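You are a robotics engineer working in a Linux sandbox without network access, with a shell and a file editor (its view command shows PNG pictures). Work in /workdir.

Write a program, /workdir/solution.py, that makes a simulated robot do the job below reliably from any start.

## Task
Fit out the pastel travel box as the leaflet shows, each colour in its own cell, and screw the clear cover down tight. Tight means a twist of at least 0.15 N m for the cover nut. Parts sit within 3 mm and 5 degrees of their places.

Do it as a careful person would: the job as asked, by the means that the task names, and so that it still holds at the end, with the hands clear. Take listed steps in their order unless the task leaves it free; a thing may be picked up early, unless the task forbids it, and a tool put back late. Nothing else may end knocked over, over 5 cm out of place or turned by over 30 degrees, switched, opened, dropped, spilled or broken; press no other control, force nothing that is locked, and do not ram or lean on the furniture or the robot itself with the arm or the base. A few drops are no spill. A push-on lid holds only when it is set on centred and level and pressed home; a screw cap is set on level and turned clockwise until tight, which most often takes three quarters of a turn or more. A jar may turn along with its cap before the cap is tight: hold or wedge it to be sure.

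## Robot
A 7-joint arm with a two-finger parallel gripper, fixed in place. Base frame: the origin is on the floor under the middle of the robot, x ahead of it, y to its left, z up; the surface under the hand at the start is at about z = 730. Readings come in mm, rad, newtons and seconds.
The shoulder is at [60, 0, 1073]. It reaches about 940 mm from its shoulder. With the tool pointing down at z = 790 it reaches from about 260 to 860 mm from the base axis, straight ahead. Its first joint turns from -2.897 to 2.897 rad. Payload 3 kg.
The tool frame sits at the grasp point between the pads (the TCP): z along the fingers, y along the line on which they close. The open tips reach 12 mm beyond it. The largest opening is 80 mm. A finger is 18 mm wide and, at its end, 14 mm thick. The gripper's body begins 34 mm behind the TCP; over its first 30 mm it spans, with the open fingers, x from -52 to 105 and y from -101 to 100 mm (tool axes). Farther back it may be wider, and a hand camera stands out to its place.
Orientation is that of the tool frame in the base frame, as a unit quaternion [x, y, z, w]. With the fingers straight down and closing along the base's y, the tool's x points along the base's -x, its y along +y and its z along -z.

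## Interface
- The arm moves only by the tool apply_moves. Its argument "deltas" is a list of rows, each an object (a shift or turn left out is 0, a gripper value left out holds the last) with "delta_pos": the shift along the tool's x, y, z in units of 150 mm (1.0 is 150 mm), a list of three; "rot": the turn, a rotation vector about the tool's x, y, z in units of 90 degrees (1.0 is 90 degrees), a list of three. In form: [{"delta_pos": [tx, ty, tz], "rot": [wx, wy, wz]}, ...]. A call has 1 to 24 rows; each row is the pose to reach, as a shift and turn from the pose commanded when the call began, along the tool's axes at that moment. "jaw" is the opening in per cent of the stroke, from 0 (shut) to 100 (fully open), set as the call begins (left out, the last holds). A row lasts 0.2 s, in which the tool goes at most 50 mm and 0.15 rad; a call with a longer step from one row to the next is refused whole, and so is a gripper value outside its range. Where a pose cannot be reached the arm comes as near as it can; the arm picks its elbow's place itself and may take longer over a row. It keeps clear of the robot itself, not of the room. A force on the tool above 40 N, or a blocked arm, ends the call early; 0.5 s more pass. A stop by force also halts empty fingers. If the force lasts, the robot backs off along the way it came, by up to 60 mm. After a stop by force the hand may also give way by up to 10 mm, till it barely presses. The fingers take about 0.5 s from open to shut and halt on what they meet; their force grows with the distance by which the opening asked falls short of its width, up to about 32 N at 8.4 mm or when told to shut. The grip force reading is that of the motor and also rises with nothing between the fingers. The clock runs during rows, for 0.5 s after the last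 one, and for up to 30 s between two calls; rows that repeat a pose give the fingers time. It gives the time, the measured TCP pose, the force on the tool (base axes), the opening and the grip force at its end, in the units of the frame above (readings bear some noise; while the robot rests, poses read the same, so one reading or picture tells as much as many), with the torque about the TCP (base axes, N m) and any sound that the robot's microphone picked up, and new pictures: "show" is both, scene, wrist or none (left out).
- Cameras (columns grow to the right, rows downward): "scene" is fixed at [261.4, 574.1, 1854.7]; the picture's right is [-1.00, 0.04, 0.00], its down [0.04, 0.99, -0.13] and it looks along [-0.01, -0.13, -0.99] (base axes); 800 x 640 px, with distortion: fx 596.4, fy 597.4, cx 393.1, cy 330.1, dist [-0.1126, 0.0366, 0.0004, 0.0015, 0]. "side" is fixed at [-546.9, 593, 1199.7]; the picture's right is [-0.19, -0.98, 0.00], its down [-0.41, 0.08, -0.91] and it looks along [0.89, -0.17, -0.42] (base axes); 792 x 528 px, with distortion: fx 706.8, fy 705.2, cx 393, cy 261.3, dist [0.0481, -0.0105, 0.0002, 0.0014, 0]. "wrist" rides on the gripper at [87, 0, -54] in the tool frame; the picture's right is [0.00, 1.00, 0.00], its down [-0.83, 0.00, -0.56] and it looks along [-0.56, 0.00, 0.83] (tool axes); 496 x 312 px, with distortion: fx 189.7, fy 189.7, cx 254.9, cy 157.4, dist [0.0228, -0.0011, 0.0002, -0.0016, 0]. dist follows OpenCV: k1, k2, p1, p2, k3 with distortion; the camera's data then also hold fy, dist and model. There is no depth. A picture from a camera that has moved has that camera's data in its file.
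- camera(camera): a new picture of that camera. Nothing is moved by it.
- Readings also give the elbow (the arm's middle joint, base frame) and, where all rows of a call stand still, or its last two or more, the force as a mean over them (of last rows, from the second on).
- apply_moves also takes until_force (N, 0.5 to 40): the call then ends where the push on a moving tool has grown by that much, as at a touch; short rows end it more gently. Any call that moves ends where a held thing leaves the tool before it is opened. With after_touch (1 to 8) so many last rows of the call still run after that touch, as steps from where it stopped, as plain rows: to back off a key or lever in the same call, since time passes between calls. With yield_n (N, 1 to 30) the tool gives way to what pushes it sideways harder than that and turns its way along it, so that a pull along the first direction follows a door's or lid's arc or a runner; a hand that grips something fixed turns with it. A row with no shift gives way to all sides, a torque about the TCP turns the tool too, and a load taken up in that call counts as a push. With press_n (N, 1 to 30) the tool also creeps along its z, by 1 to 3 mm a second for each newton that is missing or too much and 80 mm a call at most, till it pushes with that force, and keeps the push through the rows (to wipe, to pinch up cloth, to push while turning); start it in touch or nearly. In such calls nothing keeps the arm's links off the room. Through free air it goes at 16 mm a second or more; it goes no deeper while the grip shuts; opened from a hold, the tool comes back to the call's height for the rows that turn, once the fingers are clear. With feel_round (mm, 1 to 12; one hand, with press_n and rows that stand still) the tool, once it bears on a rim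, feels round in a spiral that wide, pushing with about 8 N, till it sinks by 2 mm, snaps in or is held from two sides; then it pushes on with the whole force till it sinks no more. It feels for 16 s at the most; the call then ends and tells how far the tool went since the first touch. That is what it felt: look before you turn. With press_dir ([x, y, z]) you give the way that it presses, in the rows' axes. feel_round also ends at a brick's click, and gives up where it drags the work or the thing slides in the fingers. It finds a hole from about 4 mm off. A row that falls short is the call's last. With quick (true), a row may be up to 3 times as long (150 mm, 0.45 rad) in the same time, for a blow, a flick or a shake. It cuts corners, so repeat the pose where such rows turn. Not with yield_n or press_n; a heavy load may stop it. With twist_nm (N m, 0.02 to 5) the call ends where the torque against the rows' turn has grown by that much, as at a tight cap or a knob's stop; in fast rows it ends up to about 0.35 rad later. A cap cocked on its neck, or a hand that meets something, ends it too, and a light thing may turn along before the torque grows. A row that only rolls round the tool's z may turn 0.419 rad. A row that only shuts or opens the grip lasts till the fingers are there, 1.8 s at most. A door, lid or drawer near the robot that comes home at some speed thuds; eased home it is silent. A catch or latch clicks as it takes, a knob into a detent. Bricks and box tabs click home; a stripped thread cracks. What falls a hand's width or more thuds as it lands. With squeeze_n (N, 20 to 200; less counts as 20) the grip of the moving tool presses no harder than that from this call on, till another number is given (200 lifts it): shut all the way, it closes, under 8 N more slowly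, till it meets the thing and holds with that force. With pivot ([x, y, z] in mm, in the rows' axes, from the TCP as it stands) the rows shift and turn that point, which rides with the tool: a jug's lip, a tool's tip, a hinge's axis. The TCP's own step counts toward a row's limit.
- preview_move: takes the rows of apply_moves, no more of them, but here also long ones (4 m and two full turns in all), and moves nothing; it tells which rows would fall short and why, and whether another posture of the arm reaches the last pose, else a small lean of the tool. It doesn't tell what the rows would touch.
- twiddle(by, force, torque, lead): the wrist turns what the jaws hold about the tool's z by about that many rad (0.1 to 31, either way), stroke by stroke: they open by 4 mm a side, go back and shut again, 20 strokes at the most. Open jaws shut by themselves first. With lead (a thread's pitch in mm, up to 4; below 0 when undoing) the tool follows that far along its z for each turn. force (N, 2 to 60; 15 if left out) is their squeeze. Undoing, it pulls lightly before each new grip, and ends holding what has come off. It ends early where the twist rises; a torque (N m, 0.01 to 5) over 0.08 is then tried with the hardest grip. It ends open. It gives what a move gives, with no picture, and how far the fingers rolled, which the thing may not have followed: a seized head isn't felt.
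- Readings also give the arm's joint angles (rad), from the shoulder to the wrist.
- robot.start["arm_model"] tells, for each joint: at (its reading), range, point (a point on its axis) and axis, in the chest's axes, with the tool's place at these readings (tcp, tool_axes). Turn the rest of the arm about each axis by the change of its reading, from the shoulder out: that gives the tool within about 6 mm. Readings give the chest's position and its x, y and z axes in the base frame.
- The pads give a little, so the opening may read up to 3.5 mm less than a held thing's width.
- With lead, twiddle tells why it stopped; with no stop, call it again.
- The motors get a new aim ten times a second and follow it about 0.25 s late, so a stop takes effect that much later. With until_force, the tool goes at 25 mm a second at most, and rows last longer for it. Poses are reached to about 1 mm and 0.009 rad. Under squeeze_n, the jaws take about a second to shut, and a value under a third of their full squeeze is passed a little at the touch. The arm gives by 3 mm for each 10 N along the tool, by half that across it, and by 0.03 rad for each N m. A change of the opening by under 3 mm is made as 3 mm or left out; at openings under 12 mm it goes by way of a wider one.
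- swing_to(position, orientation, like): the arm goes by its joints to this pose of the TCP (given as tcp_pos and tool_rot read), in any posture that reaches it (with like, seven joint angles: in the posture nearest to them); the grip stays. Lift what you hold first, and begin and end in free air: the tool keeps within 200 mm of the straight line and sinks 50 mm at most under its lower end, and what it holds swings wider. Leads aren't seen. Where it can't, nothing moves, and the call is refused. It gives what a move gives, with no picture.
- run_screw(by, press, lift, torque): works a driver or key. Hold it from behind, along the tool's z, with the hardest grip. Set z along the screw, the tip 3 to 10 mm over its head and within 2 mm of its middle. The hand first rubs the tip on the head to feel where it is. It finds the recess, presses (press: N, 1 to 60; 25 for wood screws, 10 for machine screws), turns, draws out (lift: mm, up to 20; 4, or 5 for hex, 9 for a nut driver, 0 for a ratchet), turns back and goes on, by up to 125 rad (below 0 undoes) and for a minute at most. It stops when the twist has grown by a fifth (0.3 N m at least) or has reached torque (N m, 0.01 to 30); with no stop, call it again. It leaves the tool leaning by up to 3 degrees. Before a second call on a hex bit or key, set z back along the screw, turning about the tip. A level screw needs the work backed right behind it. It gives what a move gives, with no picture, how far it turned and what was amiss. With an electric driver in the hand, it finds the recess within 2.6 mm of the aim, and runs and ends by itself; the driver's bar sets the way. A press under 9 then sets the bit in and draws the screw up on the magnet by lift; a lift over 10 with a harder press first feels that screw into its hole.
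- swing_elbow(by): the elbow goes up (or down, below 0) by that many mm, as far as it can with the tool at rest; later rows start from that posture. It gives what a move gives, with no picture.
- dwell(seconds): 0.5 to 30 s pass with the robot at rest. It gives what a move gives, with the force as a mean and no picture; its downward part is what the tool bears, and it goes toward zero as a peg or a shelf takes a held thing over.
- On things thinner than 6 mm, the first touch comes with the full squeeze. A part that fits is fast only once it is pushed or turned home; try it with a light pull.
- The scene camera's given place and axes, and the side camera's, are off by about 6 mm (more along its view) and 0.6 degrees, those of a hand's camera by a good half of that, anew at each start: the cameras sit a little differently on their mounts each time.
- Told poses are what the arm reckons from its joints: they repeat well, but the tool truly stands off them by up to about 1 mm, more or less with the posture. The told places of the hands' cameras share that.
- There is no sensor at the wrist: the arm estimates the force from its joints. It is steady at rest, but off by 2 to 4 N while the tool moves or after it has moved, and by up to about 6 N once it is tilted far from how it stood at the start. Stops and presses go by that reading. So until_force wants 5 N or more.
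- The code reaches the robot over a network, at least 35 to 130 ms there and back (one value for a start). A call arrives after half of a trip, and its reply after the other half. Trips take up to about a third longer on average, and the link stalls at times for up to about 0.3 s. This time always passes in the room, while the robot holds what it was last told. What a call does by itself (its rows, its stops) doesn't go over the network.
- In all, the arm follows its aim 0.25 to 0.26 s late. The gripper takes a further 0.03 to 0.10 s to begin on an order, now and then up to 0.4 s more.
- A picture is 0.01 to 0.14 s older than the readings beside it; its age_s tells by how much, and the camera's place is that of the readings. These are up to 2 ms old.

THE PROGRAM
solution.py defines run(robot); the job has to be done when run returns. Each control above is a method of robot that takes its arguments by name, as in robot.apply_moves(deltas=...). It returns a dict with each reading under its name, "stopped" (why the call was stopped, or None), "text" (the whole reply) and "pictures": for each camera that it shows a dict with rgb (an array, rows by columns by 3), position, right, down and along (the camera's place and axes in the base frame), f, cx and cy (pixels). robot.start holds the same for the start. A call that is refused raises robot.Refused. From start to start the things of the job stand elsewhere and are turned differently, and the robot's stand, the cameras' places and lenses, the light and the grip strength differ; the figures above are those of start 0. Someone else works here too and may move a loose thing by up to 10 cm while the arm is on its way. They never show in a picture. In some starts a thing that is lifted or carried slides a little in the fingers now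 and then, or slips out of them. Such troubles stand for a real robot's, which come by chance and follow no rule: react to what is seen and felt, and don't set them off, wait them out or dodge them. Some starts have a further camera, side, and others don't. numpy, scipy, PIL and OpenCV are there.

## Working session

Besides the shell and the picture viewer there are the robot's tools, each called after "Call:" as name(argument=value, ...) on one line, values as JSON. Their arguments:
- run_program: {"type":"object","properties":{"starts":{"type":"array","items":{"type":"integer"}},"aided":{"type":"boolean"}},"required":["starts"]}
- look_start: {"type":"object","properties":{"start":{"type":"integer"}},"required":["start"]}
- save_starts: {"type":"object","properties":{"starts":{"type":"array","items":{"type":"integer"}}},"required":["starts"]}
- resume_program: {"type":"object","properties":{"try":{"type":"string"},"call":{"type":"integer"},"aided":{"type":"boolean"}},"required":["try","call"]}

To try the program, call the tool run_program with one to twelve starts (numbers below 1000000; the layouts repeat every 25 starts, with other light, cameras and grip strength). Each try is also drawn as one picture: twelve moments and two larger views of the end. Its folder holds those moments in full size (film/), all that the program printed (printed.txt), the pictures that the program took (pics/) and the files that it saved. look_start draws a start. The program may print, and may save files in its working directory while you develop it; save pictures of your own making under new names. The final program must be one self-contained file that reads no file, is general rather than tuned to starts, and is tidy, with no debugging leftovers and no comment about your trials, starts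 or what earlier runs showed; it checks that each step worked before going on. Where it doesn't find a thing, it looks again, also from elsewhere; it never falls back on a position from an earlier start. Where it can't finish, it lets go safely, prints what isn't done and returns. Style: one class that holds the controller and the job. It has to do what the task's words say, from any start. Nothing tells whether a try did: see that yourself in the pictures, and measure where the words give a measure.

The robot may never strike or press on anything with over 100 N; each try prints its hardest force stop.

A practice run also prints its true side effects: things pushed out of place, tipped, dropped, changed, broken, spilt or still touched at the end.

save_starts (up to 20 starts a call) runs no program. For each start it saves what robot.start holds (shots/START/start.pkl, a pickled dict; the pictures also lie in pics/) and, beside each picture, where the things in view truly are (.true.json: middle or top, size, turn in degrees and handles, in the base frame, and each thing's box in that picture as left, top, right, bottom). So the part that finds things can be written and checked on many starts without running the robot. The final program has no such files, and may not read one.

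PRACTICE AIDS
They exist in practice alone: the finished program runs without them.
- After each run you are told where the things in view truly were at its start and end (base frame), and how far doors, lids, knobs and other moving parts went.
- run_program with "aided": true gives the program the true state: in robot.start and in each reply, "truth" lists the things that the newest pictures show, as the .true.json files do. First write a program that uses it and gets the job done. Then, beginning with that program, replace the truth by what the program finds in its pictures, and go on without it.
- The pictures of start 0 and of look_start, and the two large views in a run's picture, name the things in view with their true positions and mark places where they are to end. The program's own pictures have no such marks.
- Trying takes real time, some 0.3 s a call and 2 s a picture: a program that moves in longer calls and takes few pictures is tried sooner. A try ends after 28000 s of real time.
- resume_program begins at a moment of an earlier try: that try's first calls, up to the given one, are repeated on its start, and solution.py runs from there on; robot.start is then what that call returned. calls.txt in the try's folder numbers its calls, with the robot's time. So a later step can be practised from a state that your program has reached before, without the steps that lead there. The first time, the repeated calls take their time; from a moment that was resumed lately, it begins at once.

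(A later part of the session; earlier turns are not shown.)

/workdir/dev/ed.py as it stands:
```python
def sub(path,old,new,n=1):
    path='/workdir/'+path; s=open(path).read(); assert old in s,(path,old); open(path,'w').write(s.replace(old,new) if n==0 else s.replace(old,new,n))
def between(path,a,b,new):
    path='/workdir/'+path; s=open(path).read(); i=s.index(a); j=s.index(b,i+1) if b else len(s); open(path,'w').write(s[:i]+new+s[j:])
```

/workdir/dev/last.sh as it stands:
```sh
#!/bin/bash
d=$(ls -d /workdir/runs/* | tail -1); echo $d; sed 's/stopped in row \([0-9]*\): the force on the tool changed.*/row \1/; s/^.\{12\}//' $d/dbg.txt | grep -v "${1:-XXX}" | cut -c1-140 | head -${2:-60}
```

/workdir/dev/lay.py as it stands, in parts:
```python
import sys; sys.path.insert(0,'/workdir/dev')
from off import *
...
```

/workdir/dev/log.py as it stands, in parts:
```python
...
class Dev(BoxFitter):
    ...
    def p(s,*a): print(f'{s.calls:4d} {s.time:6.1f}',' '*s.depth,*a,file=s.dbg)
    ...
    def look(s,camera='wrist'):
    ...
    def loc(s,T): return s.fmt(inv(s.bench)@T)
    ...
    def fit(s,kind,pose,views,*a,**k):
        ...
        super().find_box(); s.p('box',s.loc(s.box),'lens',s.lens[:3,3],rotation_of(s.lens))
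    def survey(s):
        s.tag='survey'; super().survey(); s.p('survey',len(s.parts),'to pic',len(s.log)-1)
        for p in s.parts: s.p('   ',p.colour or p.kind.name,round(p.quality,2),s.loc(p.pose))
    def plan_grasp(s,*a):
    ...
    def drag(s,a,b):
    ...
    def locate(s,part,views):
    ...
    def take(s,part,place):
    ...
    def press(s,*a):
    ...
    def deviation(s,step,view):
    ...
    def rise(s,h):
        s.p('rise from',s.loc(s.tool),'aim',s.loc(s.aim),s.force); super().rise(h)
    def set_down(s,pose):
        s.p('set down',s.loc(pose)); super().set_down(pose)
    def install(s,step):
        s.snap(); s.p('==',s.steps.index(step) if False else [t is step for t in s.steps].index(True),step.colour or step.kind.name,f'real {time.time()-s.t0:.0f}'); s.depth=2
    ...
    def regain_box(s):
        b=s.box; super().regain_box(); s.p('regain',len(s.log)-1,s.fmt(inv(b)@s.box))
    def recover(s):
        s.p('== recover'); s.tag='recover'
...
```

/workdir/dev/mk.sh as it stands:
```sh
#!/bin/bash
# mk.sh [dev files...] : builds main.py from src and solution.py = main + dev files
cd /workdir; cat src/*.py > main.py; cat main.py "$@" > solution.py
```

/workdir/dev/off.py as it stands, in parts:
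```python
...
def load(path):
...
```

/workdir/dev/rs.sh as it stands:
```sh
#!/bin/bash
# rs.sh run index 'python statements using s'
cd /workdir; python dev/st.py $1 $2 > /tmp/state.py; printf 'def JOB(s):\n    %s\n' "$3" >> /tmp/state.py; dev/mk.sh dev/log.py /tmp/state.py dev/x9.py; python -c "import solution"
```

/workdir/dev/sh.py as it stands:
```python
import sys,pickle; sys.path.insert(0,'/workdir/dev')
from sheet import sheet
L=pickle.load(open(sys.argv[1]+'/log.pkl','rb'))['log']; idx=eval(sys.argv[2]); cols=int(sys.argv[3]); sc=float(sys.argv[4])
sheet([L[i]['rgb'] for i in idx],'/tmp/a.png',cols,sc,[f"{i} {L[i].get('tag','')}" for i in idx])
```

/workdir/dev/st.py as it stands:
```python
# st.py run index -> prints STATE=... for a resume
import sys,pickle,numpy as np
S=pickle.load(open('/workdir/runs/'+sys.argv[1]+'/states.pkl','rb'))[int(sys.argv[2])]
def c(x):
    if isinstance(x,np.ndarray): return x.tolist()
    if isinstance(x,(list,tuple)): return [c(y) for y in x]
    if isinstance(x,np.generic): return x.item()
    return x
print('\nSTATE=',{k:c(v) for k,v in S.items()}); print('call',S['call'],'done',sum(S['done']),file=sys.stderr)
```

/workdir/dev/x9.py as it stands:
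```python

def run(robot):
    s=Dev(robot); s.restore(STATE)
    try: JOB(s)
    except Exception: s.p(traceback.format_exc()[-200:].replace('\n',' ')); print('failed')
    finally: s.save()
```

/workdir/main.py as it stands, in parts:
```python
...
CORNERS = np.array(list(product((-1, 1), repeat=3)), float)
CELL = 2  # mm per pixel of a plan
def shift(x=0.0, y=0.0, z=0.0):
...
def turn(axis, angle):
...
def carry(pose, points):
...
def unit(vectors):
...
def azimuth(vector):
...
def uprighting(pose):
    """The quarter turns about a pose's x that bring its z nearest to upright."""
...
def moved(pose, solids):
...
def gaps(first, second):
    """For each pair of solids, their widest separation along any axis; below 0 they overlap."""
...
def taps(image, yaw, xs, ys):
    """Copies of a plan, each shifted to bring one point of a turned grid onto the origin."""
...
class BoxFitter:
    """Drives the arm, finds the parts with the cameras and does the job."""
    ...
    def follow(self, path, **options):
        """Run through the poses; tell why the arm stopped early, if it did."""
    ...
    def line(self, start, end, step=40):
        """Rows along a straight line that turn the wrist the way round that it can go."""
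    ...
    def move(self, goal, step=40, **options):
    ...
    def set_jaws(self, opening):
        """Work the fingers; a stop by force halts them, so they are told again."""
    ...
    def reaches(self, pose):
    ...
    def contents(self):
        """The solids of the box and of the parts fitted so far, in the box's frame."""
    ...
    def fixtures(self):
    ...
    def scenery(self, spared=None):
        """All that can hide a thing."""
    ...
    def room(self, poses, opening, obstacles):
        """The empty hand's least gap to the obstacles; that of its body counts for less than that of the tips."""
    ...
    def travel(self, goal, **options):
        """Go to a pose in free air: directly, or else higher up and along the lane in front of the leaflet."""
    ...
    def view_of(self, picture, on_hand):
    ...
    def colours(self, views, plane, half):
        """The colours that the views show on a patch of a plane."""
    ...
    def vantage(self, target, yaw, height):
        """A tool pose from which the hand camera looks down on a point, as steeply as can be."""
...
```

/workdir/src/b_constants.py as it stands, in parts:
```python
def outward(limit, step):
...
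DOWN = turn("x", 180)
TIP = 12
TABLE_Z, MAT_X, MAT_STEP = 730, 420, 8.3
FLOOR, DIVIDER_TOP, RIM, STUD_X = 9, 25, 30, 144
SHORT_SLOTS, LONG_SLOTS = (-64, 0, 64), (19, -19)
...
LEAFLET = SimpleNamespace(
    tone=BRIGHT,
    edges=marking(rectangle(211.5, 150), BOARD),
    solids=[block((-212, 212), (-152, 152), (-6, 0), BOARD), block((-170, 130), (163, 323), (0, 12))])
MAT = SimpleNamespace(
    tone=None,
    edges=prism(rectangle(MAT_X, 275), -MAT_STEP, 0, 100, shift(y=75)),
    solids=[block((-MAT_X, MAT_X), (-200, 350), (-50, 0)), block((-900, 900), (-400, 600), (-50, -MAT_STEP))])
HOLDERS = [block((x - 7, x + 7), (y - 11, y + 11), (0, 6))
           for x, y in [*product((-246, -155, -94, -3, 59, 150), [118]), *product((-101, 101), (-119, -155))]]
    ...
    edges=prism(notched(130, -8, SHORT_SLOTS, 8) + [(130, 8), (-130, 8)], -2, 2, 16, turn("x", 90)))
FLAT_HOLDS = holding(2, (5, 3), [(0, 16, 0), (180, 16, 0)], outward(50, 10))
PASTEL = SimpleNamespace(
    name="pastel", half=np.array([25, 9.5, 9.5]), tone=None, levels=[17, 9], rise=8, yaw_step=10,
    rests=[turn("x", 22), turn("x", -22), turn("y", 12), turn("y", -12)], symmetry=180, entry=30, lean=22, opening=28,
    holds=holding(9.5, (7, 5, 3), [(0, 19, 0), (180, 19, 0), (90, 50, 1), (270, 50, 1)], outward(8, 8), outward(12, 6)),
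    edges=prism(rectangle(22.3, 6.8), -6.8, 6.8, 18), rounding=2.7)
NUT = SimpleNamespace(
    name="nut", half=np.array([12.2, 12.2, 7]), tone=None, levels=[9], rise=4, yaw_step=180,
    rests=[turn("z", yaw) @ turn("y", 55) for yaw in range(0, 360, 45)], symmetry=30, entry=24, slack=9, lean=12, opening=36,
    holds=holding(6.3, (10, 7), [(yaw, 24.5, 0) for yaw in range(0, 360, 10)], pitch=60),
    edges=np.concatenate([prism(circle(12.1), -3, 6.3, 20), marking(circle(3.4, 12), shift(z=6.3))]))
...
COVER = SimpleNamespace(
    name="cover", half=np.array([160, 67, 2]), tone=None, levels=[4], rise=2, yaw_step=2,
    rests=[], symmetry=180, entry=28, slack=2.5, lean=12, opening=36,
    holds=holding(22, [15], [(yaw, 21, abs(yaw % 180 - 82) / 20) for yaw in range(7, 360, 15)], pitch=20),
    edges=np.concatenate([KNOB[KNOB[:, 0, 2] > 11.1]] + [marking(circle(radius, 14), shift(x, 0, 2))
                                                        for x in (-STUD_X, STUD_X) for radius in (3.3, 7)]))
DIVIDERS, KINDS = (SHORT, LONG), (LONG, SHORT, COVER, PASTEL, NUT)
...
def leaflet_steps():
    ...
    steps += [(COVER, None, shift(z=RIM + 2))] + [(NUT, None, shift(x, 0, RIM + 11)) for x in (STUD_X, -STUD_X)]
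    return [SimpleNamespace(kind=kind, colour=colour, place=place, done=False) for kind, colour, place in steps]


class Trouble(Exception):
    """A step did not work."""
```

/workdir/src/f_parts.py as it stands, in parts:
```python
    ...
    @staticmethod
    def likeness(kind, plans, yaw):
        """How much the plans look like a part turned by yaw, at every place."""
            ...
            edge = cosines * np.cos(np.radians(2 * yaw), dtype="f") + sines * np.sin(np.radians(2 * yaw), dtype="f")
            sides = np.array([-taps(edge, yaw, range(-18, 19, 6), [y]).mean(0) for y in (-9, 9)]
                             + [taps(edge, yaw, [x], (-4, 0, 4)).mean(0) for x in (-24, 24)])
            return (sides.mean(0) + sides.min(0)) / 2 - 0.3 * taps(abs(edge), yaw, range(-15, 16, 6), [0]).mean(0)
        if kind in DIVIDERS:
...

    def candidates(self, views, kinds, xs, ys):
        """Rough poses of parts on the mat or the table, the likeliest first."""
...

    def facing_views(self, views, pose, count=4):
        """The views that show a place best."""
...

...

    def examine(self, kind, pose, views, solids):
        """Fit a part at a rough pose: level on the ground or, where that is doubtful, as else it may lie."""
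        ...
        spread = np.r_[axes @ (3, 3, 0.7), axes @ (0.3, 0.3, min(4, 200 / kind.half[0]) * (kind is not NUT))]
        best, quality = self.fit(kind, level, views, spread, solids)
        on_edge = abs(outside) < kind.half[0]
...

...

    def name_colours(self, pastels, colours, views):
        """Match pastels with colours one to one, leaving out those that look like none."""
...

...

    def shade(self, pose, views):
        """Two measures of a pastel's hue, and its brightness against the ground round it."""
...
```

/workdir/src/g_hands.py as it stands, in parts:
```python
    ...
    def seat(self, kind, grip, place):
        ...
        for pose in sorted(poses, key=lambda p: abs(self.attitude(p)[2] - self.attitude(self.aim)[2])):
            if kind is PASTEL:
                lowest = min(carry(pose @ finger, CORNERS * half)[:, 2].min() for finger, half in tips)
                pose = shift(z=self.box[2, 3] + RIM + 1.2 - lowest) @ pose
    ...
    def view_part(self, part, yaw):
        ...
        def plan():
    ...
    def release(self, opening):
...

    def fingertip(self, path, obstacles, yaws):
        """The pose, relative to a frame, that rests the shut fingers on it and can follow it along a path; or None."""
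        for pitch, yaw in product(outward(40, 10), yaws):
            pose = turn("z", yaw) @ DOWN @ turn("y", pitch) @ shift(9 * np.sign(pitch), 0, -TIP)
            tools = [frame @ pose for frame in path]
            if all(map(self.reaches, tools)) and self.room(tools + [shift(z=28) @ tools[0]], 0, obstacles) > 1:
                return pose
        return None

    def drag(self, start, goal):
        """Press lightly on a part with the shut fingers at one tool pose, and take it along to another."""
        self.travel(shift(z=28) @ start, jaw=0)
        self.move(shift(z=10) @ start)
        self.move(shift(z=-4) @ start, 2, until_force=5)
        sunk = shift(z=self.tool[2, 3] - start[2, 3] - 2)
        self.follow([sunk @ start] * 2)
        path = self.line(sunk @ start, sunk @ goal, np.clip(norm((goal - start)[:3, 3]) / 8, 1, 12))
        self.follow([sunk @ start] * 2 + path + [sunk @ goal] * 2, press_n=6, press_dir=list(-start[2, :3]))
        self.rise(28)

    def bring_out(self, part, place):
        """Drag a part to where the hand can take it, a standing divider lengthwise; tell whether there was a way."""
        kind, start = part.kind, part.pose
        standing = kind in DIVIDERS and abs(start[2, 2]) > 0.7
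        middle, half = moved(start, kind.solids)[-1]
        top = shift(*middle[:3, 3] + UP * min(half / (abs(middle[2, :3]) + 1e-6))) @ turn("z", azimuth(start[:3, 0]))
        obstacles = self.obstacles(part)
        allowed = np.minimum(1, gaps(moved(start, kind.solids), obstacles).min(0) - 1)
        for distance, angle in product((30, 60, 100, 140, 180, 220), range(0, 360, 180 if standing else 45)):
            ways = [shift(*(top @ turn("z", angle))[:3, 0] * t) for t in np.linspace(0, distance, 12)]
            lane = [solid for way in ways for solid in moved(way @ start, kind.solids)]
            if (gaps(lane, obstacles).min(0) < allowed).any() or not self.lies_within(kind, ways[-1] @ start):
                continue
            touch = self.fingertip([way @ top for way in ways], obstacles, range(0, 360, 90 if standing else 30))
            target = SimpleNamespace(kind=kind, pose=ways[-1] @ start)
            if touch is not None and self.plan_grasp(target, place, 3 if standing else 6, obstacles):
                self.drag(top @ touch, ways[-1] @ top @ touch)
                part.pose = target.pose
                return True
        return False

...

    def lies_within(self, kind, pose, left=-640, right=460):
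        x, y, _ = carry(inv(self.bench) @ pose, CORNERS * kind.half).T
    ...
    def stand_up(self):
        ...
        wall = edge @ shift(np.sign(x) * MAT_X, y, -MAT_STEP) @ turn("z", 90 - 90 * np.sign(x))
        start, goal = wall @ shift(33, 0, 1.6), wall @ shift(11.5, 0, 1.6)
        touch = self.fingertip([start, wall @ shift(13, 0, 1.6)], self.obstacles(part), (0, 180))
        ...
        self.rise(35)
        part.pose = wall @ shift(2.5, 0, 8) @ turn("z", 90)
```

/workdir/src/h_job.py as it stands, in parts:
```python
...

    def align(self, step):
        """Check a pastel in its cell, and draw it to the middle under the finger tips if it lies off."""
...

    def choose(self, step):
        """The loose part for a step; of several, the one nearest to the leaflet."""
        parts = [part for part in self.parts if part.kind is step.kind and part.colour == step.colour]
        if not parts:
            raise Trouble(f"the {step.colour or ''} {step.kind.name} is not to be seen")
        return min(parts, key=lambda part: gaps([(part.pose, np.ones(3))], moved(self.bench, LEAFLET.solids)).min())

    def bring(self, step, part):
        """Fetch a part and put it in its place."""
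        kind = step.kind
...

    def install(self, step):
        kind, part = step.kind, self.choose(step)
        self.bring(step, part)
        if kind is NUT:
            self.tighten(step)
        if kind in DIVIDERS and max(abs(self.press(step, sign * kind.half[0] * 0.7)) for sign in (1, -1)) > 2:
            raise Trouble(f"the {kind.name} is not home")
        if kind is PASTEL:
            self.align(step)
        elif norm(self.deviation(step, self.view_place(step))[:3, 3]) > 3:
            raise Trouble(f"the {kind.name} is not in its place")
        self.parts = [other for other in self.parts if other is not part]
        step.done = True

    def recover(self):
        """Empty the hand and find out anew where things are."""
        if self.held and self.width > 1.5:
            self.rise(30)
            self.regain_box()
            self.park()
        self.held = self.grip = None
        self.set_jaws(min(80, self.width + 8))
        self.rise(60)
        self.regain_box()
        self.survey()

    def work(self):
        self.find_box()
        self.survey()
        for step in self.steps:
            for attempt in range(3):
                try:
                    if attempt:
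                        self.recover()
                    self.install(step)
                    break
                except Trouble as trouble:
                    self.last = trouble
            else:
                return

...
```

```bash
cd /workdir && grep -h -i "twist" runs/02*/dbg.txt | cut -c60-260 | tail -3; cat > /tmp/e.py <<'E'
import sys; sys.path.insert(0,'/workdir/dev')
from ed import *
sub('src/b_constants.py','outward(50, 10))\nPASTEL','outward(50, 10), outward(9, 3))\nPASTEL')
between('src/g_hands.py','    def fingertip','    def lies_within','''    def fingertip(self, path, obstacles, yaws):
        """The pose, relative to a frame, that rests the shut fingers on it and can follow it along a path; or None."""
        for pitch, yaw in product(outward(40, 10), yaws):
            pose = turn("z", yaw) @ DOWN @ turn("y", pitch) @ shift(9 * np.sign(pitch), 0, -TIP)
            tools = [frame @ pose for frame in path]
            if all(map(self.reaches, tools)) and self.room(tools + [shift(z=28) @ tools[0]], 0, obstacles) > 1:
                return pose
        return None

    def push(self, start, way, opening=0, force=7):
        """Lower the fingers at a tool pose and push with them along a way; give how far they got."""
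        self.travel(shift(z=35) @ start, jaw=opening / 0.8)
        if self.move(start, 4, until_force=6) and self.tool[2, 3] > start[2, 3] + 3:
            raise Trouble("the fingers met something on their way down")
        self.move(shift(*way) @ start, 4, until_force=force)
        distance = (self.tool - start)[:3, 3] @ unit(way)
        self.move(shift(*unit(way) * -5) @ self.aim, 3)
        self.rise(35)
        return distance

    def has_lane(self, solids, way, obstacles):
        """Whether solids can slide along a way without running into anything."""
        allowed = np.minimum(1, gaps(solids, obstacles).min(0) - 1)
        return all((gaps(moved(shift(*way * t), solids), obstacles).min(0) > allowed).all() for t in np.linspace(0, 1, 12))

    def shove(self, part, place):
        """Push a part to where the hand can take it, a divider lengthwise; tell whether there was a way."""
        kind, start = part.kind, part.pose
        solids, obstacles = moved(start, kind.solids), self.obstacles(part)
        for distance, angle in product((30, 60, 100, 140, 180), range(0, 360, 180 if kind in DIVIDERS else 90)):
            heading = turn("z", azimuth(start[:3, 0]) + angle)
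            ahead, corners = heading[:3, 0], carry(start, CORNERS * kind.half)
            rear = corners[np.argsort(corners @ ahead)[:4]]
            target = SimpleNamespace(kind=kind, pose=shift(*ahead * distance) @ start)
            if not (self.lies_within(kind, target.pose) and self.has_lane(solids, ahead * distance, obstacles)):
                continue
            behind = shift(*(rear.mean(0) - 24 * ahead)[:2], rear[:, 2].min() + 2) @ heading
            path = [behind @ shift(x) for x in np.linspace(0, distance + 15, 8)]
            touch = self.fingertip(path, obstacles, (0, 180, 90, 270))
            run_up = 0 if touch is None else self.room([behind @ touch], 0, solids)
            if run_up > 3 and self.plan_grasp(target, place, 3 if kind in DIVIDERS else 6, obstacles):
                pushed = self.push(behind @ touch, ahead * (distance + run_up)) - run_up
                part.pose = shift(*ahead * max(pushed, 0)) @ start
                return True
        return False

    def shift_box(self, part, place):
        """Push the box a little way off a part beside it, from the inside; tell whether that was of use."""
        box, solids = self.box, moved(self.box, self.contents())
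        side = -np.sign(carry(inv(box), part.pose[:3, 3])[1])
        way = box[:3, 1] * side * 20
        start = box @ shift(0, 41 * side, FLOOR + 5) @ turn("z", -90) @ DOWN @ shift(z=-TIP)
        others = [solid for solid in self.obstacles(part) if not any(np.allclose(solid[0], own) for own, _ in solids)]
        if not (norm((box - self.bench)[:3, 3] + way) < 32 and self.reaches(start) and self.room([start], 60, solids) > 2
                and gaps(moved(part.pose, part.kind.solids), solids).min() < 40 and self.has_lane(solids, way, others)
                and self.plan_grasp(part, place, 3, others + moved(shift(*way), solids))):
            return False
        self.box = shift(*unit(way) * (self.push(start, way * 1.25, 60, 15) - 5)) @ box
        self.regain_box()
        return True

    def make_way(self, part, place):
        """See to it that the hand can get at a part, by pushing it or the box or by moving small neighbours aside."""
        def distance(other):
            return gaps([(other.pose, other.kind.half)], [(part.pose, part.kind.half)]).min()

        for _ in range(5):
            grasp = self.plan_grasp(part, place)
            if grasp and grasp.gap > 2:
                return
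            self.locate(part, [self.view_part(part, -90)])
            if self.shift_box(part, place) or self.shove(part, place):
                continue
            neighbours = [other for other in sorted(self.parts, key=distance) if other is not part
                          and other.kind in (PASTEL, NUT) and distance(other) < 130 and self.plan_grasp(other, place)]
            if grasp or not neighbours:
                return
            self.take(neighbours[0], place)
            self.park(part)

''')
between('src/g_hands.py','        start, goal = wall @ shift(33','        part.pose = wall @','''        start = wall @ shift(33, 0, 1.6)
        touch = self.fingertip([start, wall @ shift(14, 0, 1.6)], self.obstacles(part), (0, 180))
        if touch is None:
            raise Trouble("the hand has no room at the mat's edge")
        self.push(start @ touch, -21.5 * wall[:3, 0])
''')
sub('src/h_job.py','    def align(self, step):','''    def drag(self, start, goal):
        """Press lightly on a part with the shut fingers at one tool pose, and take it along to another."""
        self.travel(shift(z=28) @ start, jaw=0)
        self.move(shift(z=10) @ start)
        self.move(shift(z=-4) @ start, 2, until_force=5)
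        sunk = shift(z=self.tool[2, 3] - start[2, 3] - 2.5)
        self.follow([sunk @ start] * 2 + self.line(sunk @ start, sunk @ goal, 1) + [sunk @ goal] * 2)
        self.rise(28)

    def align(self, step):''')

# detection
sub('src/f_parts.py','''        if kind is PASTEL:
            edge = cosines''','''        if kind is PASTEL or kind in DIVIDERS and in_box:
            end, side = kind.half[[0, 2]] - (1, 0.5)
            edge = cosines''')
sub('src/f_parts.py','def likeness(kind, plans, yaw):','def likeness(kind, plans, yaw, in_box):')
sub('src/f_parts.py','''            sides = np.array([-taps(edge, yaw, range(-18, 19, 6), [y]).mean(0) for y in (-9, 9)]
                             + [taps(edge, yaw, [x], (-4, 0, 4)).mean(0) for x in (-24, 24)])
            return (sides.mean(0) + sides.min(0)) / 2 - 0.3 * taps(abs(edge), yaw, range(-15, 16, 6), [0]).mean(0)''',
'''            sides = np.array([-taps(edge, yaw, np.linspace(6 - end, end - 6, 7), [y]).mean(0) for y in (-side, side)]
                             + [taps(edge, yaw, [x], (-4, 0, 4)).mean(0) for x in (-end, end)])
            clutter = taps(abs(edge), yaw, np.linspace(9 - end, end - 9, 6), [0]).mean(0)
            return (sides.mean(0) + sides.min(0)) / 2 - 0.3 * clutter''')
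between('src/f_parts.py','    def candidates','    def facing_views','''    def candidates(self, views, kinds, xs, ys, ground=0):
        """Rough poses of parts, the likeliest first: beside the box or, with a ground, that high up in it."""
        x, y = np.meshgrid(xs, ys)
        over_box = self.over_box(carry(self.bench, np.dstack([x, y, 0 * x])))
        found = {kind.name: [] for kind in kinds}
        for level in {level for kind in kinds for level in kind.levels}:
            plans = self.plan(views, ground + level, xs, ys)
            plans[:3] *= ~over_box | (ground > 0)
            for kind in (kind for kind in kinds if level in kind.levels):
                best, yaws = np.zeros(x.shape), np.zeros(x.shape)
                for yaw in np.arange(0, 180, kind.yaw_step):
                    score = self.likeness(kind, plans, yaw, ground > 0)
                    yaws[score > best] = yaw
                    best = np.maximum(best, score)
                peaks = (best == maximum_filter(best, 11)) & (best > 0.12) & (over_box == (ground > 0))
                found[kind.name] += [(s, self.bench @ shift(u, v, ground + level - kind.rise) @ turn("z", yaw))
                                     for s, u, v, yaw in zip(best[peaks], x[peaks], y[peaks], yaws[peaks])]
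        return {name: sorted(poses, key=lambda c: -c[0]) for name, poses in found.items()}

    def over_box(self, points):
        return (abs(carry(inv(self.box), points)[..., :2]) < (164, 72)).all(-1)

''')
between('src/f_parts.py','        best, quality = self.fit(kind, level','    def name_colours','''        best, quality = (pose, 0) if self.over_box(pose[:3, 3]) else self.fit(kind, level, views, spread, solids)
        on_edge = abs(outside) < kind.half[0]
        if quality < 0.5 or on_edge:
            handicap, freedom = 0.02 if on_edge else 0.08, min(6, 400 / kind.half[0])
            for guess in [pose] + [upright @ rest for rest in kind.rests]:
                other, agreement = self.fit(kind, guess, views, (3, 3, 4, 6, freedom, freedom), solids)
                if agreement - handicap > quality:
                    best, quality = other, agreement - handicap
        return best @ uprighting(best) if kind is PASTEL else best, quality

    def detect(self, kind, guesses, views):
        """Add to the known parts those of a kind that the views bear out, from lists of scored rough poses."""
        wanted = [step.colour for step in self.steps if step.kind is kind and not step.done]
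        taken, fits, found = self.scenery(), [], []
        occupied = [solid for solid in taken if solid[1] is not COVER.half and solid[1].max() > 10.5]
        occupied += moved(self.bench, HOLDERS) * (kind is NUT)
        for candidates in guesses:
            tried = []
            for score, pose in candidates:
                fresh = all(norm((pose - other)[:2, 3]) > 12 for other in tried) and len(tried) < len(wanted) + 5
                if fresh and gaps([(pose, np.array([2, 2, 1]))], occupied).min() > 0:
                    tried.append(pose)
                    fits.append((*self.examine(kind, pose, self.facing_views(views, pose), taken), score))
        for pose, quality, score in sorted(fits, key=lambda f: -f[1] - 0.3 * f[2]):
            if quality > 0.33 and gaps(moved(pose, kind.solids), occupied if self.over_box(pose[:3, 3]) else taken).min() > -3:
                found.append(SimpleNamespace(kind=kind, pose=pose, quality=quality, colour=None))
                taken, occupied = (solids + moved(pose, kind.solids) for solids in (taken, occupied))
        self.parts += self.name_colours(found, wanted, views) if kind is PASTEL else found[:len(wanted)]

''')
between('src/f_parts.py','    def survey','    def shade','''    def look_at(self, spots, height):
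        """Views of points from given headings, each from a little elsewhere than before."""
        views = []
        for point, yaw in spots:
            try:
                self.travel(self.vantage(point + self.random.uniform(-15, 15, 3), yaw, height))
                views.append(self.look())
            except Trouble:
                continue
        return views

    def survey(self, step=None):
        """Look over the whole bench and find the loose parts anew; look for a step's part in the box too."""
        spots = ([(x, 110, -90) for x in (0, 250, 430)] + [(x, -110, -90) for x in (430, 250, 0, -250, -480)]
                 + [(x, 110, -90) for x in (-250, -480)] + [(x, 0, 0) for x in range(-540, 441, 140)])
        views = self.look_at([(carry(self.bench, (x, y, 10)), yaw) for x, y, yaw in spots], 230)
        self.bench, _ = self.fit(MAT, self.bench, views, (2, 1, 0, 0, 0, 0.3), self.fixtures(), 20)
        kinds = [kind for kind in KINDS if any(other.kind is kind and not other.done for other in self.steps)]
        candidates = self.candidates(views, kinds, np.arange(-660, 500, CELL), np.arange(-206, 290, CELL))
        guesses = {kind.name: [candidates[kind.name]] for kind in kinds}
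        if step:
            close = self.look_at([(carry(self.box, (x, 0, RIM)), yaw) for yaw in (-90, 0) for x in (-110, 0, 110)], 160)
            xs, ys = (np.arange(-230, 231, CELL) + middle for middle in (inv(self.bench) @ self.box)[:2, 3])
            guesses[step.kind.name] += [[(0.3, self.box @ step.place @ shift(z=3))]] + [
                self.candidates(close, [step.kind], xs, ys, ground)[step.kind.name][:4] for ground in (FLOOR, 20, RIM)]
            views += close
        self.parts = []
        for kind in kinds:
            self.detect(kind, guesses[kind.name], views)

''')
between('src/h_job.py','    def choose','    def bring','''    def choose(self, step):
        """The loose part for a step; of several, one in the box or else the one nearest to the leaflet."""
        parts = [part for part in self.parts if part.kind is step.kind and part.colour == step.colour]
        if not parts:
            raise Trouble(f"the {step.name} is not to be seen")
        return min(parts, key=lambda part: (not self.over_box(part.pose[:3, 3]),
                                            gaps([(part.pose, np.ones(3))], moved(self.bench, LEAFLET.solids)).min()))

''')
between('src/h_job.py','    def install',None,'''    def install(self, step):
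        """Fit one part and check it. A pastel that is in its cell or a nut that is on its stud stays there."""
        kind, part = step.kind, self.choose(step)
        x, y, z = abs(carry(inv(self.box @ step.place), part.pose[:3, 3]))
        if not (kind is PASTEL and max(x, y) < 10 and z < 3 or kind is NUT and max(x, y) < 4 and z < 12):
            self.bring(step, part)
        if kind is NUT:
            self.tighten(step)
        if kind in DIVIDERS and max(abs(self.press(step, sign * kind.half[0] * 0.7)) for sign in (1, -1)) > 2:
            raise Trouble(f"the {step.name} is not home")
        if kind is PASTEL:
            self.align(step)
        elif norm(self.deviation(step, self.view_place(step))[:3, 3]) > 3:
            raise Trouble(f"the {step.name} is not in its place")
        self.parts = [other for other in self.parts if other is not part]
        step.done = True

    def let_go(self):
        """Put down what is held and take the empty hand up."""
        if self.held and self.width > 1.5:
            self.rise(30)
            self.regain_box()
            self.park()
        self.held = self.grip = None
        self.set_jaws(min(80, self.width + 8))
        self.rise(60)

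    def persist(self, action, step=None):
        """Try an action till it works, finding out anew where things are after each mishap."""
        for attempt in range(ATTEMPTS):
            try:
                if attempt and self.box is not None:
                    self.let_go()
                    if step:
                        self.regain_box()
                        self.survey(step)
                return action(step) if step else action()
            except (Trouble, self.robot.Refused):
                if attempt == ATTEMPTS - 1:
                    raise

    def work(self):
        try:
            self.persist(self.find_box)
            self.persist(self.survey)
            for step in self.steps:
                self.persist(self.install, step)
            print("The box is fitted out and both nuts are tight.")
        except (Trouble, self.robot.Refused) as trouble:
            print(f"Stopped: {trouble}. Not done:", ", ".join(step.name for step in self.steps if not step.done))
        try:
            self.let_go()
        except (Trouble, self.robot.Refused):
            self.move(shift(z=-150) @ self.aim, 4, until_force=5)
            self.release(min(80, self.width + 10))


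def run(robot):
    BoxFitter(robot).work()
''')
sub('src/b_constants.py','''    return [SimpleNamespace(kind=kind, colour=colour, place=place, done=False) for kind, colour, place in steps]''',
'''    return [SimpleNamespace(kind=kind, colour=colour, name=f"{colour or ''} {kind.name}".strip(), place=place, done=False)
            for kind, colour, place in steps]''')
sub('src/b_constants.py','TIP = 12\n','TIP = 12\nATTEMPTS = 6\n')
sub('dev/log.py','''    def survey(s):
        s.tag='survey'; super().survey();''','''    def push(s,a,way,*o):
        s.p('push',s.loc(a),s.bench[:3,:3].T@way); r=super().push(a,way,*o); s.p('pushed',round(r,1)); return r
    def survey(s,*a):
        s.tag='survey'; super().survey(*a);''')
between('dev/log.py','    def recover','def run','''    def let_go(s):
        s.p('== recover'); s.tag='recover'
        try: super().let_go()
        except Trouble as t: s.p('TROUBLE',t); raise
''')
sub('dev/log.py',"s.p('rise from',s.loc(s.tool),'aim',s.loc(s.aim),s.force); super().rise(h)","super().rise(h)")
E
python /tmp/e.py && dev/rs.sh 023_start5 2 's.persist(s.install,s.steps[2])'
```

```text
 [-0.4  0.8 -0.5] w 37.4 the twist at the wrist rose to the torque asked for  1.449
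 [-0.1  1.1 -1. ] w 38.6 the twist at the wrist rose to the torque asked for  2.025
[-1.5  0.4 -0.1] w 37.4 the twist at the wrist rose to the torque asked for  0.035call 127 done 2
```

```bash
cd /workdir && cat > /tmp/e.py <<'E'
import sys; sys.path.insert(0,'/workdir/dev')
from ed import *
between('src/f_parts.py','    def detect','    def name_colours','''    def detect(self, kind, guesses, views, place):
        """Add to the known parts those of a kind that the views bear out, at lists of rough poses or at its place."""
        def examine(pose):
            return self.examine(kind, pose, self.facing_views(views, pose), taken)

        wanted = [step.colour for step in self.steps if step.kind is kind and not step.done]
        taken, found = self.scenery(), []
        occupied = [solid for solid in taken if solid[1] is not COVER.half] + moved(self.bench, HOLDERS) * (kind is NUT)
        fits = [] if place is None else [(*examine(place @ shift(z=3)), 0.3, True)]
        for candidates in guesses:
            tried = []
            for score, pose in candidates:
                fresh = all(norm((pose - other)[:2, 3]) > 12 for other in tried) and len(tried) < len(wanted) + 5
                if fresh and gaps([(pose, np.array([2, 2, 1]))], occupied).min() > 0:
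                    tried.append(pose)
                    fits.append((*examine(pose), score, False))
        for pose, quality, _, fitted in sorted(fits, key=lambda f: -f[1] - 0.3 * f[2]):
            if quality > 0.33 and (fitted or gaps(moved(pose, kind.solids), taken).min() > -3):
                found.append(SimpleNamespace(kind=kind, pose=pose, quality=quality, colour=None))
                taken = taken + moved(pose, kind.solids)
        self.parts += self.name_colours(found, wanted, views) if kind is PASTEL else found[:len(wanted)]

''')
sub('src/f_parts.py','''            guesses[step.kind.name] += [[(0.3, self.box @ step.place @ shift(z=3))]] + [
                self.candidates(close, [step.kind], xs, ys, ground)[step.kind.name][:4] for ground in (FLOOR, 20, RIM)]''',
'''            guesses[step.kind.name] += [self.candidates(close, [step.kind], xs, ys, ground)[step.kind.name]
                                        for ground in (FLOOR, 20, RIM)]''')
sub('src/f_parts.py','self.detect(kind, guesses[kind.name], views)','self.detect(kind, guesses[kind.name], views, self.box @ step.place if step and step.kind is kind else None)')
E
python /tmp/e.py && dev/rs.sh 023_start5 2 's.persist(s.install,s.steps[2])'
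```

```text
call 127 done 2
```

Call:
resume_program(try="023_start5", call=127, aided=true)

```text
start 5: the program ran to its end; ended at 692 s after 333 calls; force stops 1, the hardest at 40 N; side effects: tb board is still touched; picture: runs/028_start5/film.png
truly, at the start (base frame, mm): pastel travel box middle [590.0, 63.0, 764.0], turned -89.0 degrees; short divider middle [725.0, 497.0, 739.0], turned -24.0 degrees; short divider middle [711.0, 372.0, 747.0], turned -58.0 degrees; short divider middle [720.0, -39.0, 747.0], turned -89.0 degrees; long divider middle [445.0, 60.0, 747.0], turned -89.0 degrees; long divider middle [481.0, 61.0, 747.0], turned -89.0 degrees; jumbo pastel middle [575.0, 356.0, 748.0], turned -90.0 degrees; jumbo pastel middle [462.0, 594.0, 739.0], turned -115.0 degrees; jumbo pastel middle [575.0, 261.0, 748.0], turned -128.0 degrees; jumbo pastel middle [424.0, 423.0, 748.0], turned -69.0 degrees; jumbo pastel middle [502.0, 258.0, 748.0], turned 21.0 degrees; jumbo pastel middle [634.0, 357.0, 748.0], turned -92.0 degrees; jumbo pastel middle [476.0, 528.0, 739.0], turned -142.0 degrees; jumbo pastel middle [661.0, 268.0, 748.0], turned -155.0 degrees; jumbo pastel middle [524.0, 323.0, 748.0], turned 9.0 degrees; jumbo pastel middle [640.0, 408.0, 748.0], turned 172.0 degrees
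truly, at the end (base frame, mm): pastel travel box middle [590.0, 63.0, 764.0], turned -89.0 degrees; short divider middle [462.0, 510.0, 732.0], turned -171.0 degrees; short divider middle [600.0, 63.0, 755.0], turned 1.0 degrees; short divider middle [599.0, 127.0, 755.0], turned 1.0 degrees; long divider middle [445.0, 60.0, 747.0], turned -89.0 degrees; long divider middle [481.0, 61.0, 747.0], turned -89.0 degrees; jumbo pastel middle [575.0, 356.0, 748.0], turned -90.0 degrees; jumbo pastel middle [462.0, 594.0, 739.0], turned -115.0 degrees; jumbo pastel middle [575.0, 261.0, 748.0], turned -128.0 degrees; jumbo pastel middle [424.0, 423.0, 748.0], turned -69.0 degrees; jumbo pastel middle [502.0, 258.0, 748.0], turned 21.0 degrees; jumbo pastel middle [635.0, 357.0, 748.0], turned -92.0 degrees; jumbo pastel middle [427.0, 260.0, 748.0], turned -112.0 degrees; jumbo pastel middle [661.0, 268.0, 748.0], turned -155.0 degrees; jumbo pastel middle [524.0, 323.0, 748.0], turned 9.0 degrees; jumbo pastel middle [640.0, 408.0, 748.0], turned 172.0 degrees
failed
```

```bash
cd /workdir && dev/last.sh "^     *[a-z]* [01]\.\|divider 0\." 70
```

```text
/workdir/runs/028_start5
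 == 2 short divider real 0
   locate [0]  [-431.8 132.7 0.5 | 65.3 p4.2 r-86.4] 0.57
   locate [0, 1]  [-432.3 132.5 0.3 | 64.4 p5.0 r-86.0] 0.6
   take [-451.5 90.1 11.0 | 65.6 p34.2 r0.7] gap 4.1 cost 7.8 direct False t 0.5 w 14.8 [32.8 -0.0 35.0 | -0.0 p30.0 r90.0]
   grip 2 [33.8 -0.3 34.2 | 0.1 p29.4 r90.0] 0.49 0.56 1.9
   set down [-424.2 -131.0 2.0 | -90.0 p0.0 r-90.0]
   STOP [-424.0 -84.9 15.9 | -89.8 p29.7 r0.0] F [ 2.6 -0.   0.7] w 14.8 row 5
   TROUBLE the hand has no room at the mat's edge
 == recover
 box [3] [0.4 0.2 0.0 | 0.0 p0.0 r0.0] 0.7 0.73 
 box [3] [0.4 0.2 0.0 | 0.0 p0.0 r0.0] 0.7 0.73 
 regain 3 [0.4 0.2 0.0 | 0.0 p0.0 r0.0]
 survey 18 to pic 27
 == 2 short divider real 72
   no grasp [-426.1 -131.1 -2.8 | 89.8 p-0.2 r-69.0] 1.3
   locate [28]  [-431.5 -129.3 -3.6 | 89.6 p3.0 r0.1] 0.48
   locate [29] blue [-467.3 -115.9 1.0 | 127.0 p-0.0 r0.0] 0.82
   locate [29, 30] blue [-467.1 -115.8 0.9 | 127.4 p-0.0 r-0.0] 0.72
   take [-467.3 -115.9 15.5 | -53.0 p0.0 r0.0] gap 5.7 cost 0.0 direct True t 0.0 w 18.2 [0.4 -0.0 14.3 | 180.0 p0.0 r0.0]
   set down [-200.0 -170.0 9.5 | 157.2 p0.0 r0.0]
   STOP [-199.9 -169.2 23.9 | -22.6 p0.1 r-0.1] F [ 0.2 -2.3  0. ] w 18.2 row 5
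   locate [31]  [-431.4 -129.8 -0.3 | 89.7 p-0.0 r0.0] 0.47
   locate [31, 32]  [-427.5 -130.9 -0.7 | 89.8 p-0.2 r87.6] 0.43
   locate [31, 33]  [-427.5 -130.9 -0.7 | 89.8 p0.4 r87.1] 0.41
   STOP [-428.9 -130.9 16.1 | -90.2 p-0.2 r-11.8] F [-0.1 -1.8 -1. ] w 0.0 stopped in row 1: the force on the tool passed its limit at 40 N 
   take [-429.9 -130.8 10.1 | -90.2 p0.2 r-11.4] gap 0.8 cost 8.8 direct False t 1.2 w 0.0 
   TROUBLE the fingers did not close on the short divider
 == recover
 box [34] [-0.1 -0.0 0.0 | -0.0 p0.0 r0.0] 0.71 0.73 
 box [34] [-0.1 -0.0 0.0 | -0.0 p0.0 r0.0] 0.71 0.73 
 regain 34 [-0.1 -0.0 0.0 | -0.0 p0.0 r0.0]
 survey 18 to pic 58
 == 2 short divider real 156
   locate [59]  [-449.4 -130.2 -6.0 | 98.1 p-0.0 r90.0] 0.66
   locate [60]  [-449.2 -130.5 -6.1 | 98.2 p-0.0 r90.0] 0.6
   locate [60, 61]  [-449.2 -130.4 -5.9 | 98.1 p-0.0 r90.0] 0.62
   STOP [-448.5 -132.2 12.9 | -81.7 p0.0 r-0.2] F [0.1 0.5 0.3] w 25.9 row 5
   take [-449.2 -130.5 4.9 | -81.8 p0.0 r0.0] gap 1.2 cost 7.6 direct False t 1.3 w 25.9 
   TROUBLE the fingers met something on their way to the short divider
 == recover
 box [62] [0.1 -0.1 0.0 | 0.0 p0.0 r0.0] 0.71 0.73 
 box [62] [0.1 -0.1 0.0 | 0.0 p0.0 r0.0] 0.71 0.73 
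 regain 62 [0.1 -0.1 0.0 | 0.0 p0.0 r0.0]
 survey 18 to pic 86
 == 2 short divider real 224
   no grasp [90.9 69.7 8.0 | -0.4 p-0.0 r0.0] 8.8
   locate [87]  [90.8 63.1 7.2 | -0.1 p0.1 r89.9] 0.56
   no grasp [90.8 63.1 7.2 | -0.1 p0.1 r89.9] 1.8
   take [-449.0 -130.7 4.9 | -81.8 p0.0 r0.0] gap 1.2 cost 7.6 direct False t 1.8 w 40.0 
   TROUBLE the hand cannot get at the short divider
 == recover
 box [88] [-0.2 0.1 0.0 | 0.0 p0.0 r0.0] 0.7 0.73 
 box [88] [-0.2 0.1 0.0 | 0.0 p0.0 r0.0] 0.7 0.72 
 regain 88 [-0.2 0.1 0.0 | 0.0 p0.0 r0.0]
 survey 18 to pic 112
 == 2 short divider real 295
   locate [113]  [-449.4 -130.7 -6.0 | 98.2 p-0.0 r90.0] 0.65
   locate [114]  [-449.2 -130.9 -6.1 | 98.1 p-0.0 r90.0] 0.6
   locate [114, 115]  [-449.3 -130.7 -5.8 | 98.1 p0.0 r90.0] 0.61
   STOP [-448.4 -132.0 13.0 | -81.9 p0.0 r-0.2] F [-0.3 -1.8  1.9] w 25.9 row 5
   take [-449.2 -130.9 4.9 | -81.9 p0.0 r0.0] gap 1.2 cost 7.6 direct False t 1.1 w 25.9 
   TROUBLE the fingers met something on their way to the short divider
 == recover
 box [116] [-0.1 -0.0 0.0 | -0.0 p0.0 r0.0] 0.71 0.73 
 box [116] [-0.1 -0.0 0.0 | -0.0 p0.0 r0.0] 0.71 0.73 
 regain 116 [-0.1 -0.0 0.0 | -0.0 p0.0 r0.0]
 survey 18 to pic 140
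 == 2 short divider real 364
   locate [141]  [-449.2 -130.5 -5.9 | 98.1 p-0.0 r90.0] 0.62
   locate [142]  [-449.1 -130.4 -6.1 | 98.1 p-0.0 r90.0] 0.6
```

```bash
cd /workdir && python dev/sh.py runs/028_start5 "[2,28,31,32,59,87]" 3 1.0
```

```text
(no output)
```

View /tmp/a.png

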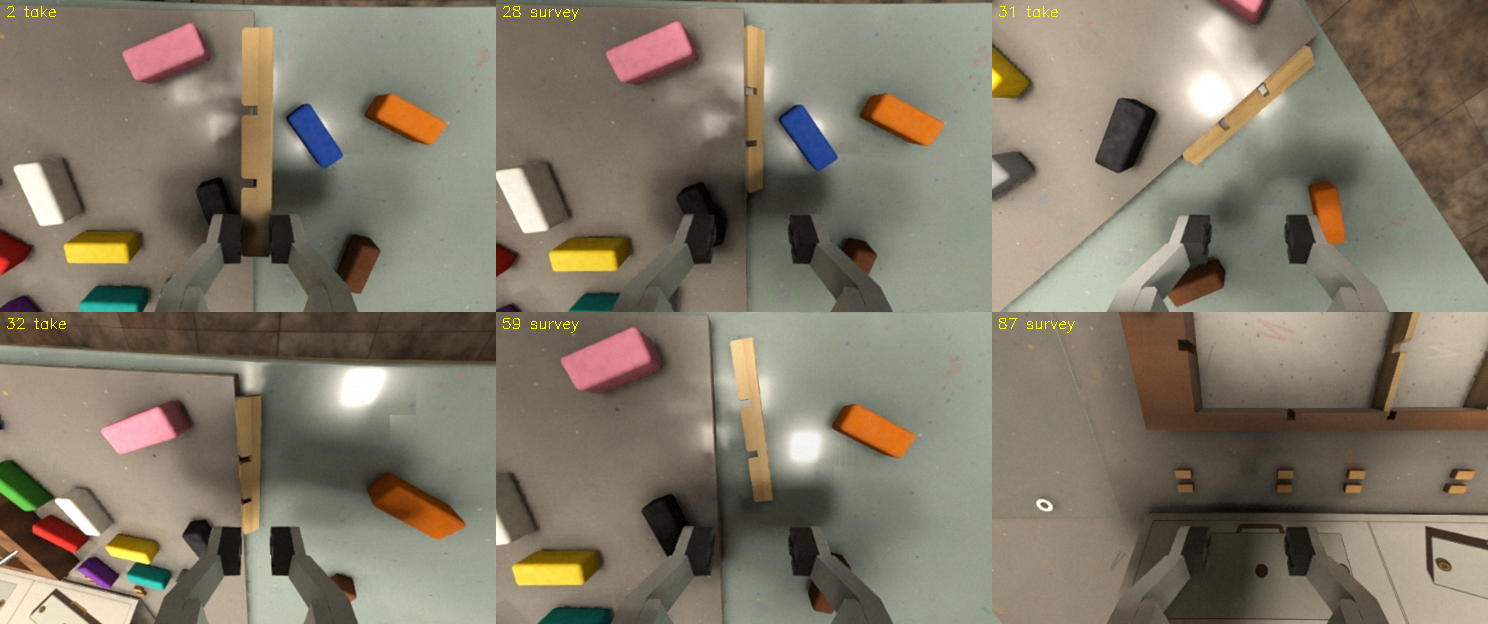

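```bash
cd /workdir && cat dev/off.py | head -40; cat > /tmp/t3.py <<'E'
import sys; sys.path.insert(0,'/workdir/dev')
from off import *
for run in sorted(glob.glob('/workdir/runs/023_*'))+['/workdir/runs/020_start0']:
    D=pickle.load(open(run+'/log.pkl','rb')); S=pickle.load(open(run+'/states.pkl','rb'))[0]
    st=dict(D['start']); f=BoxFitter(SimpleNamespace(start=st)); f.box,f.bench,f.lens,f.white=S['box'],S['bench'],S['lens'],S['white']
    V=[]
    for p in D['log'][:32]:
        if p['tag']=='survey':
            f.tool=p['tool']; f.width=p['width']; V.append(f.view_of(p,True))
    def col(P,h):
        o=[]
        for v in f.facing_views(V,P):
            face=np.median(f.colours([v],P,h),0); g=np.median(f.colours([v],P@shift(z=-8),(70,70)),0)
            r,gg,b=np.log(face/f.white+10); o.append([r-gg,gg-b,np.log((face.max()+10)/(g.max()+10))])
        return np.median(o,0).round(2)
    print(run[-6:],*[col(P,(50,.5)) for n,c,P,q in S['parts'] if 'div' in n],'| box',*[col(f.box@shift(0,y,z),(50,.5)) for y,z in ((61,30),(-61,30),(67,10))])
E
dev/mk.sh; python /tmp/t3.py | sed 's/  */ /g; s/0\././g'
```

```text
import sys,pickle,json,glob,time; sys.path.insert(0,'/workdir'); sys.path.insert(0,'/workdir/dev')
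from main import *
from sheet import sheet
np.set_printoptions(precision=1,suppress=True,linewidth=200)
KN={k.name:k for k in KINDS}
def load(path):
    if not path.startswith('/'): path='/workdir/runs/'+path
    D=pickle.load(open(path+'/log.pkl','rb')); f=BoxFitter(SimpleNamespace(start=D['start'])); f.path=path
    f.box,f.bench,f.lens=D['box'],D['bench'],D['lens']; V=[]; f.aim=f.tool
    if 'leaflet' in D: f.bench=D['leaflet']@shift(19.3,-152.6)
    for i,l in enumerate(D['log']):
        f.tool=l['tool']; f.width=l['width']; v=f.view_of(l,l['cam']=='wrist'); v.tag=l['tag']; v.truth=l['truth']; v.n=i; v.rgb=l['rgb']; v.l=l; V.append(v)
    f.D=D
    if 'white' in D: f.white=D['white']
    else: w=np.median(f.colours(V[2:12],f.box@shift(z=9),(110,35)),0); f.white=w/w.mean()
    return f,V
def state(f,i):
    S=pickle.load(open(f.path+'/states.pkl','rb'))[i]; f.box,f.aim=S['box'],S['aim']
    for t,d in zip(f.steps,S['done']): t.done=d
    f.parts=[SimpleNamespace(kind=KN[n],colour=c,pose=p,quality=q) for n,c,p,q in S['parts']]
def at(f,v):
    f.tool=f.aim=v.l['tool']; f.width=v.l['width']; f.box=v.l['box']; f.grip=v.l['grip']; f.held=v.l['held'] and SimpleNamespace(kind=KN[v.l['held']],colour=None)
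    for t,d in zip(f.steps,v.l['done']): t.done=d
def truths(V):
    T=[]
    for v in V:
        for t in v.truth or []:
            if not any(u['name']==t['name'] and norm(np.subtract(u['centre'],t['centre']))<8 for u in T): T.append(t)
    return T
def fmt(L): return f"[{L[0,3]:.1f} {L[1,3]:.1f} {L[2,3]:.1f} | {azimuth(L[:3,0]):.1f} p{np.degrees(np.arcsin(np.clip(L[2,0],-1,1))):.1f} r{np.degrees(np.arctan2(L[2,1],abs(L[2,2]))):.1f}]"
def loc(s,T): return fmt(inv(s.bench)@T)
def draw(f,v,items,sc=2):
    im=cv2.resize(v.rgb,None,fx=sc,fy=sc,interpolation=cv2.INTER_CUBIC)
    for kind,pose in items:
        e=kind.edges; c=inv(pose)@f.eye(v); fa=(np.einsum("nfk,nk->nf", e[:, 4:], c[:3, 3] - e[:, 0]) > 0).any(1)
        px,ok=f.sight(v,carry(pose,e[:,0]))
        for p in px[ok&fa]: cv2.circle(im,tuple(np.round(((p+.5)*sc-.5)*16).astype(int)),10,(0,255,0),-1,cv2.LINE_AA,4)
    return im
RUNS={int(p.split('start')[1]):p for p in sorted(glob.glob('/workdir/runs/009_*')+glob.glob('/workdir/runs/010_*'))}
start1 [.1 .2 .3] [.2 .2 .1] [.1 .2 . ] [.1 .2 .2] [.1 .2 .1] | box [ .2 .1 -.1] [ .2 .2 -.1] [ .2 .1 -.3]
start2 [.1 .2 .5] [.1 .2 .4] [ .1 .3 -. ] [ .1 .3 -. ] [ .1 .3 -. ] | box [ .2 .1 -.1] [ .2 .2 -.1] [ .2 .1 -.1]
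start3 [.2 .3 .1] [ .2 .3 -. ] [ .1 .3 -.1] [ .2 .3 -. ] [.1 .3 . ] | box [ .2 .1 -.1] [ .2 .2 -.1] [ .2 .1 -.2]
start4 [.1 .2 .5] [.1 .2 .3] [ .2 .3 -.2] [ .1 .3 -.4] [ .2 .3 -.1] | box [ .2 .1 -.1] [ .2 .2 -.1] [ .2 .1 -.1]
start5 [.1 .2 .4] [.1 .2 .2] [.1 .2 .4] [.1 .2 . ] [ .1 .3 -. ] | box [ .2 .1 -.1] [ .2 .2 -.1] [ .2 .1 -.4]
start6 [.1 .2 .5] [.1 .2 .4] [ .1 .3 -.3] [ .1 .2 -.1] [.1 .3 . ] | box [ .2 .1 -.1] [ .2 .2 -.1] [ .2 .1 -.1]
start7 [ .1 .2 -. ] [.1 .2 .4] [ .1 .3 -. ] [.1 .3 .1] [.1 .3 . ] | box [ .2 .1 -.1] [ .2 .2 -.2] [ .2 .1 -.4]
start8 [.1 .2 .3] [.2 .3 . ] [ .2 .3 -.1] [ .1 .3 -. ] [ .1 .3 -. ] | box [ .2 .1 -.1] [ .2 .2 -.1] [ .2 .1 -.1]
start0 [.1 .2 .4] [.1 .2 .4] [ .2 .3 -.1] [.1 .3 . ] [ .1 .3 -.2] | box [ .2 .1 -.1] [ .2 .2 -.2] [ .2 .1 -.1]
```

```bash
cd /workdir && sed -i 's/return np.median(o,0).round(2)/m=np.median(o,0); return f"{m[1]-m[0]:.2f},{m[1]:.2f}"/' /tmp/t3.py && sed -i "s/'| box'/'| nut',*[col(P@shift(0,8,6),(3,1)) for n,c,P,q in S['parts'] if 'nut' in n],'| box'/" /tmp/t3.py && python /tmp/t3.py | sed 's/  */ /g; s/0\././g'
```

```text
start1 .06,.19 .08,.25 .10,.24 .05,.19 .10,.25 | nut .66,.86 .63,.85 | box -.12,.10 -.05,.17 -.07,.13
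start2 .10,.22 .11,.22 .13,.28 .13,.27 .11,.27 | nut .73,.93 .71,.92 | box -.07,.14 -.05,.18 -.08,.14
start3 .11,.27 .12,.28 .12,.27 .10,.26 .13,.28 | nut .70,.91 .72,.95 | box -.08,.12 -.05,.19 -.05,.14
start4 .07,.19 .09,.20 .16,.33 .16,.27 .13,.29 | nut .69,.89 .67,.90 | box -.08,.12 -.05,.17 -.08,.12
start5 .08,.20 .10,.21 .13,.24 .12,.25 .15,.31 | nut .76,.98 .74,.96 | box -.08,.13 -.07,.18 -.08,.12
start6 .09,.21 .09,.21 .12,.26 .11,.24 .11,.26 | nut .64,.82 .67,.88 | box -.08,.11 -.06,.16 -.07,.12
start7 .10,.24 .10,.21 .11,.26 .12,.26 .12,.27 | nut .68,.90 .70,.91 | box -.07,.13 -.06,.17 -.08,.13
start8 .09,.20 .13,.30 .15,.34 .14,.29 .13,.27 | nut .74,.96 .73,.95 | box -.07,.14 -.07,.18 -.08,.12
start0 .09,.21 .09,.21 .13,.28 .12,.27 .14,.26 | nut .71,.94 .71,.93 | box -.08,.13 -.06,.16 -.08,.12
```

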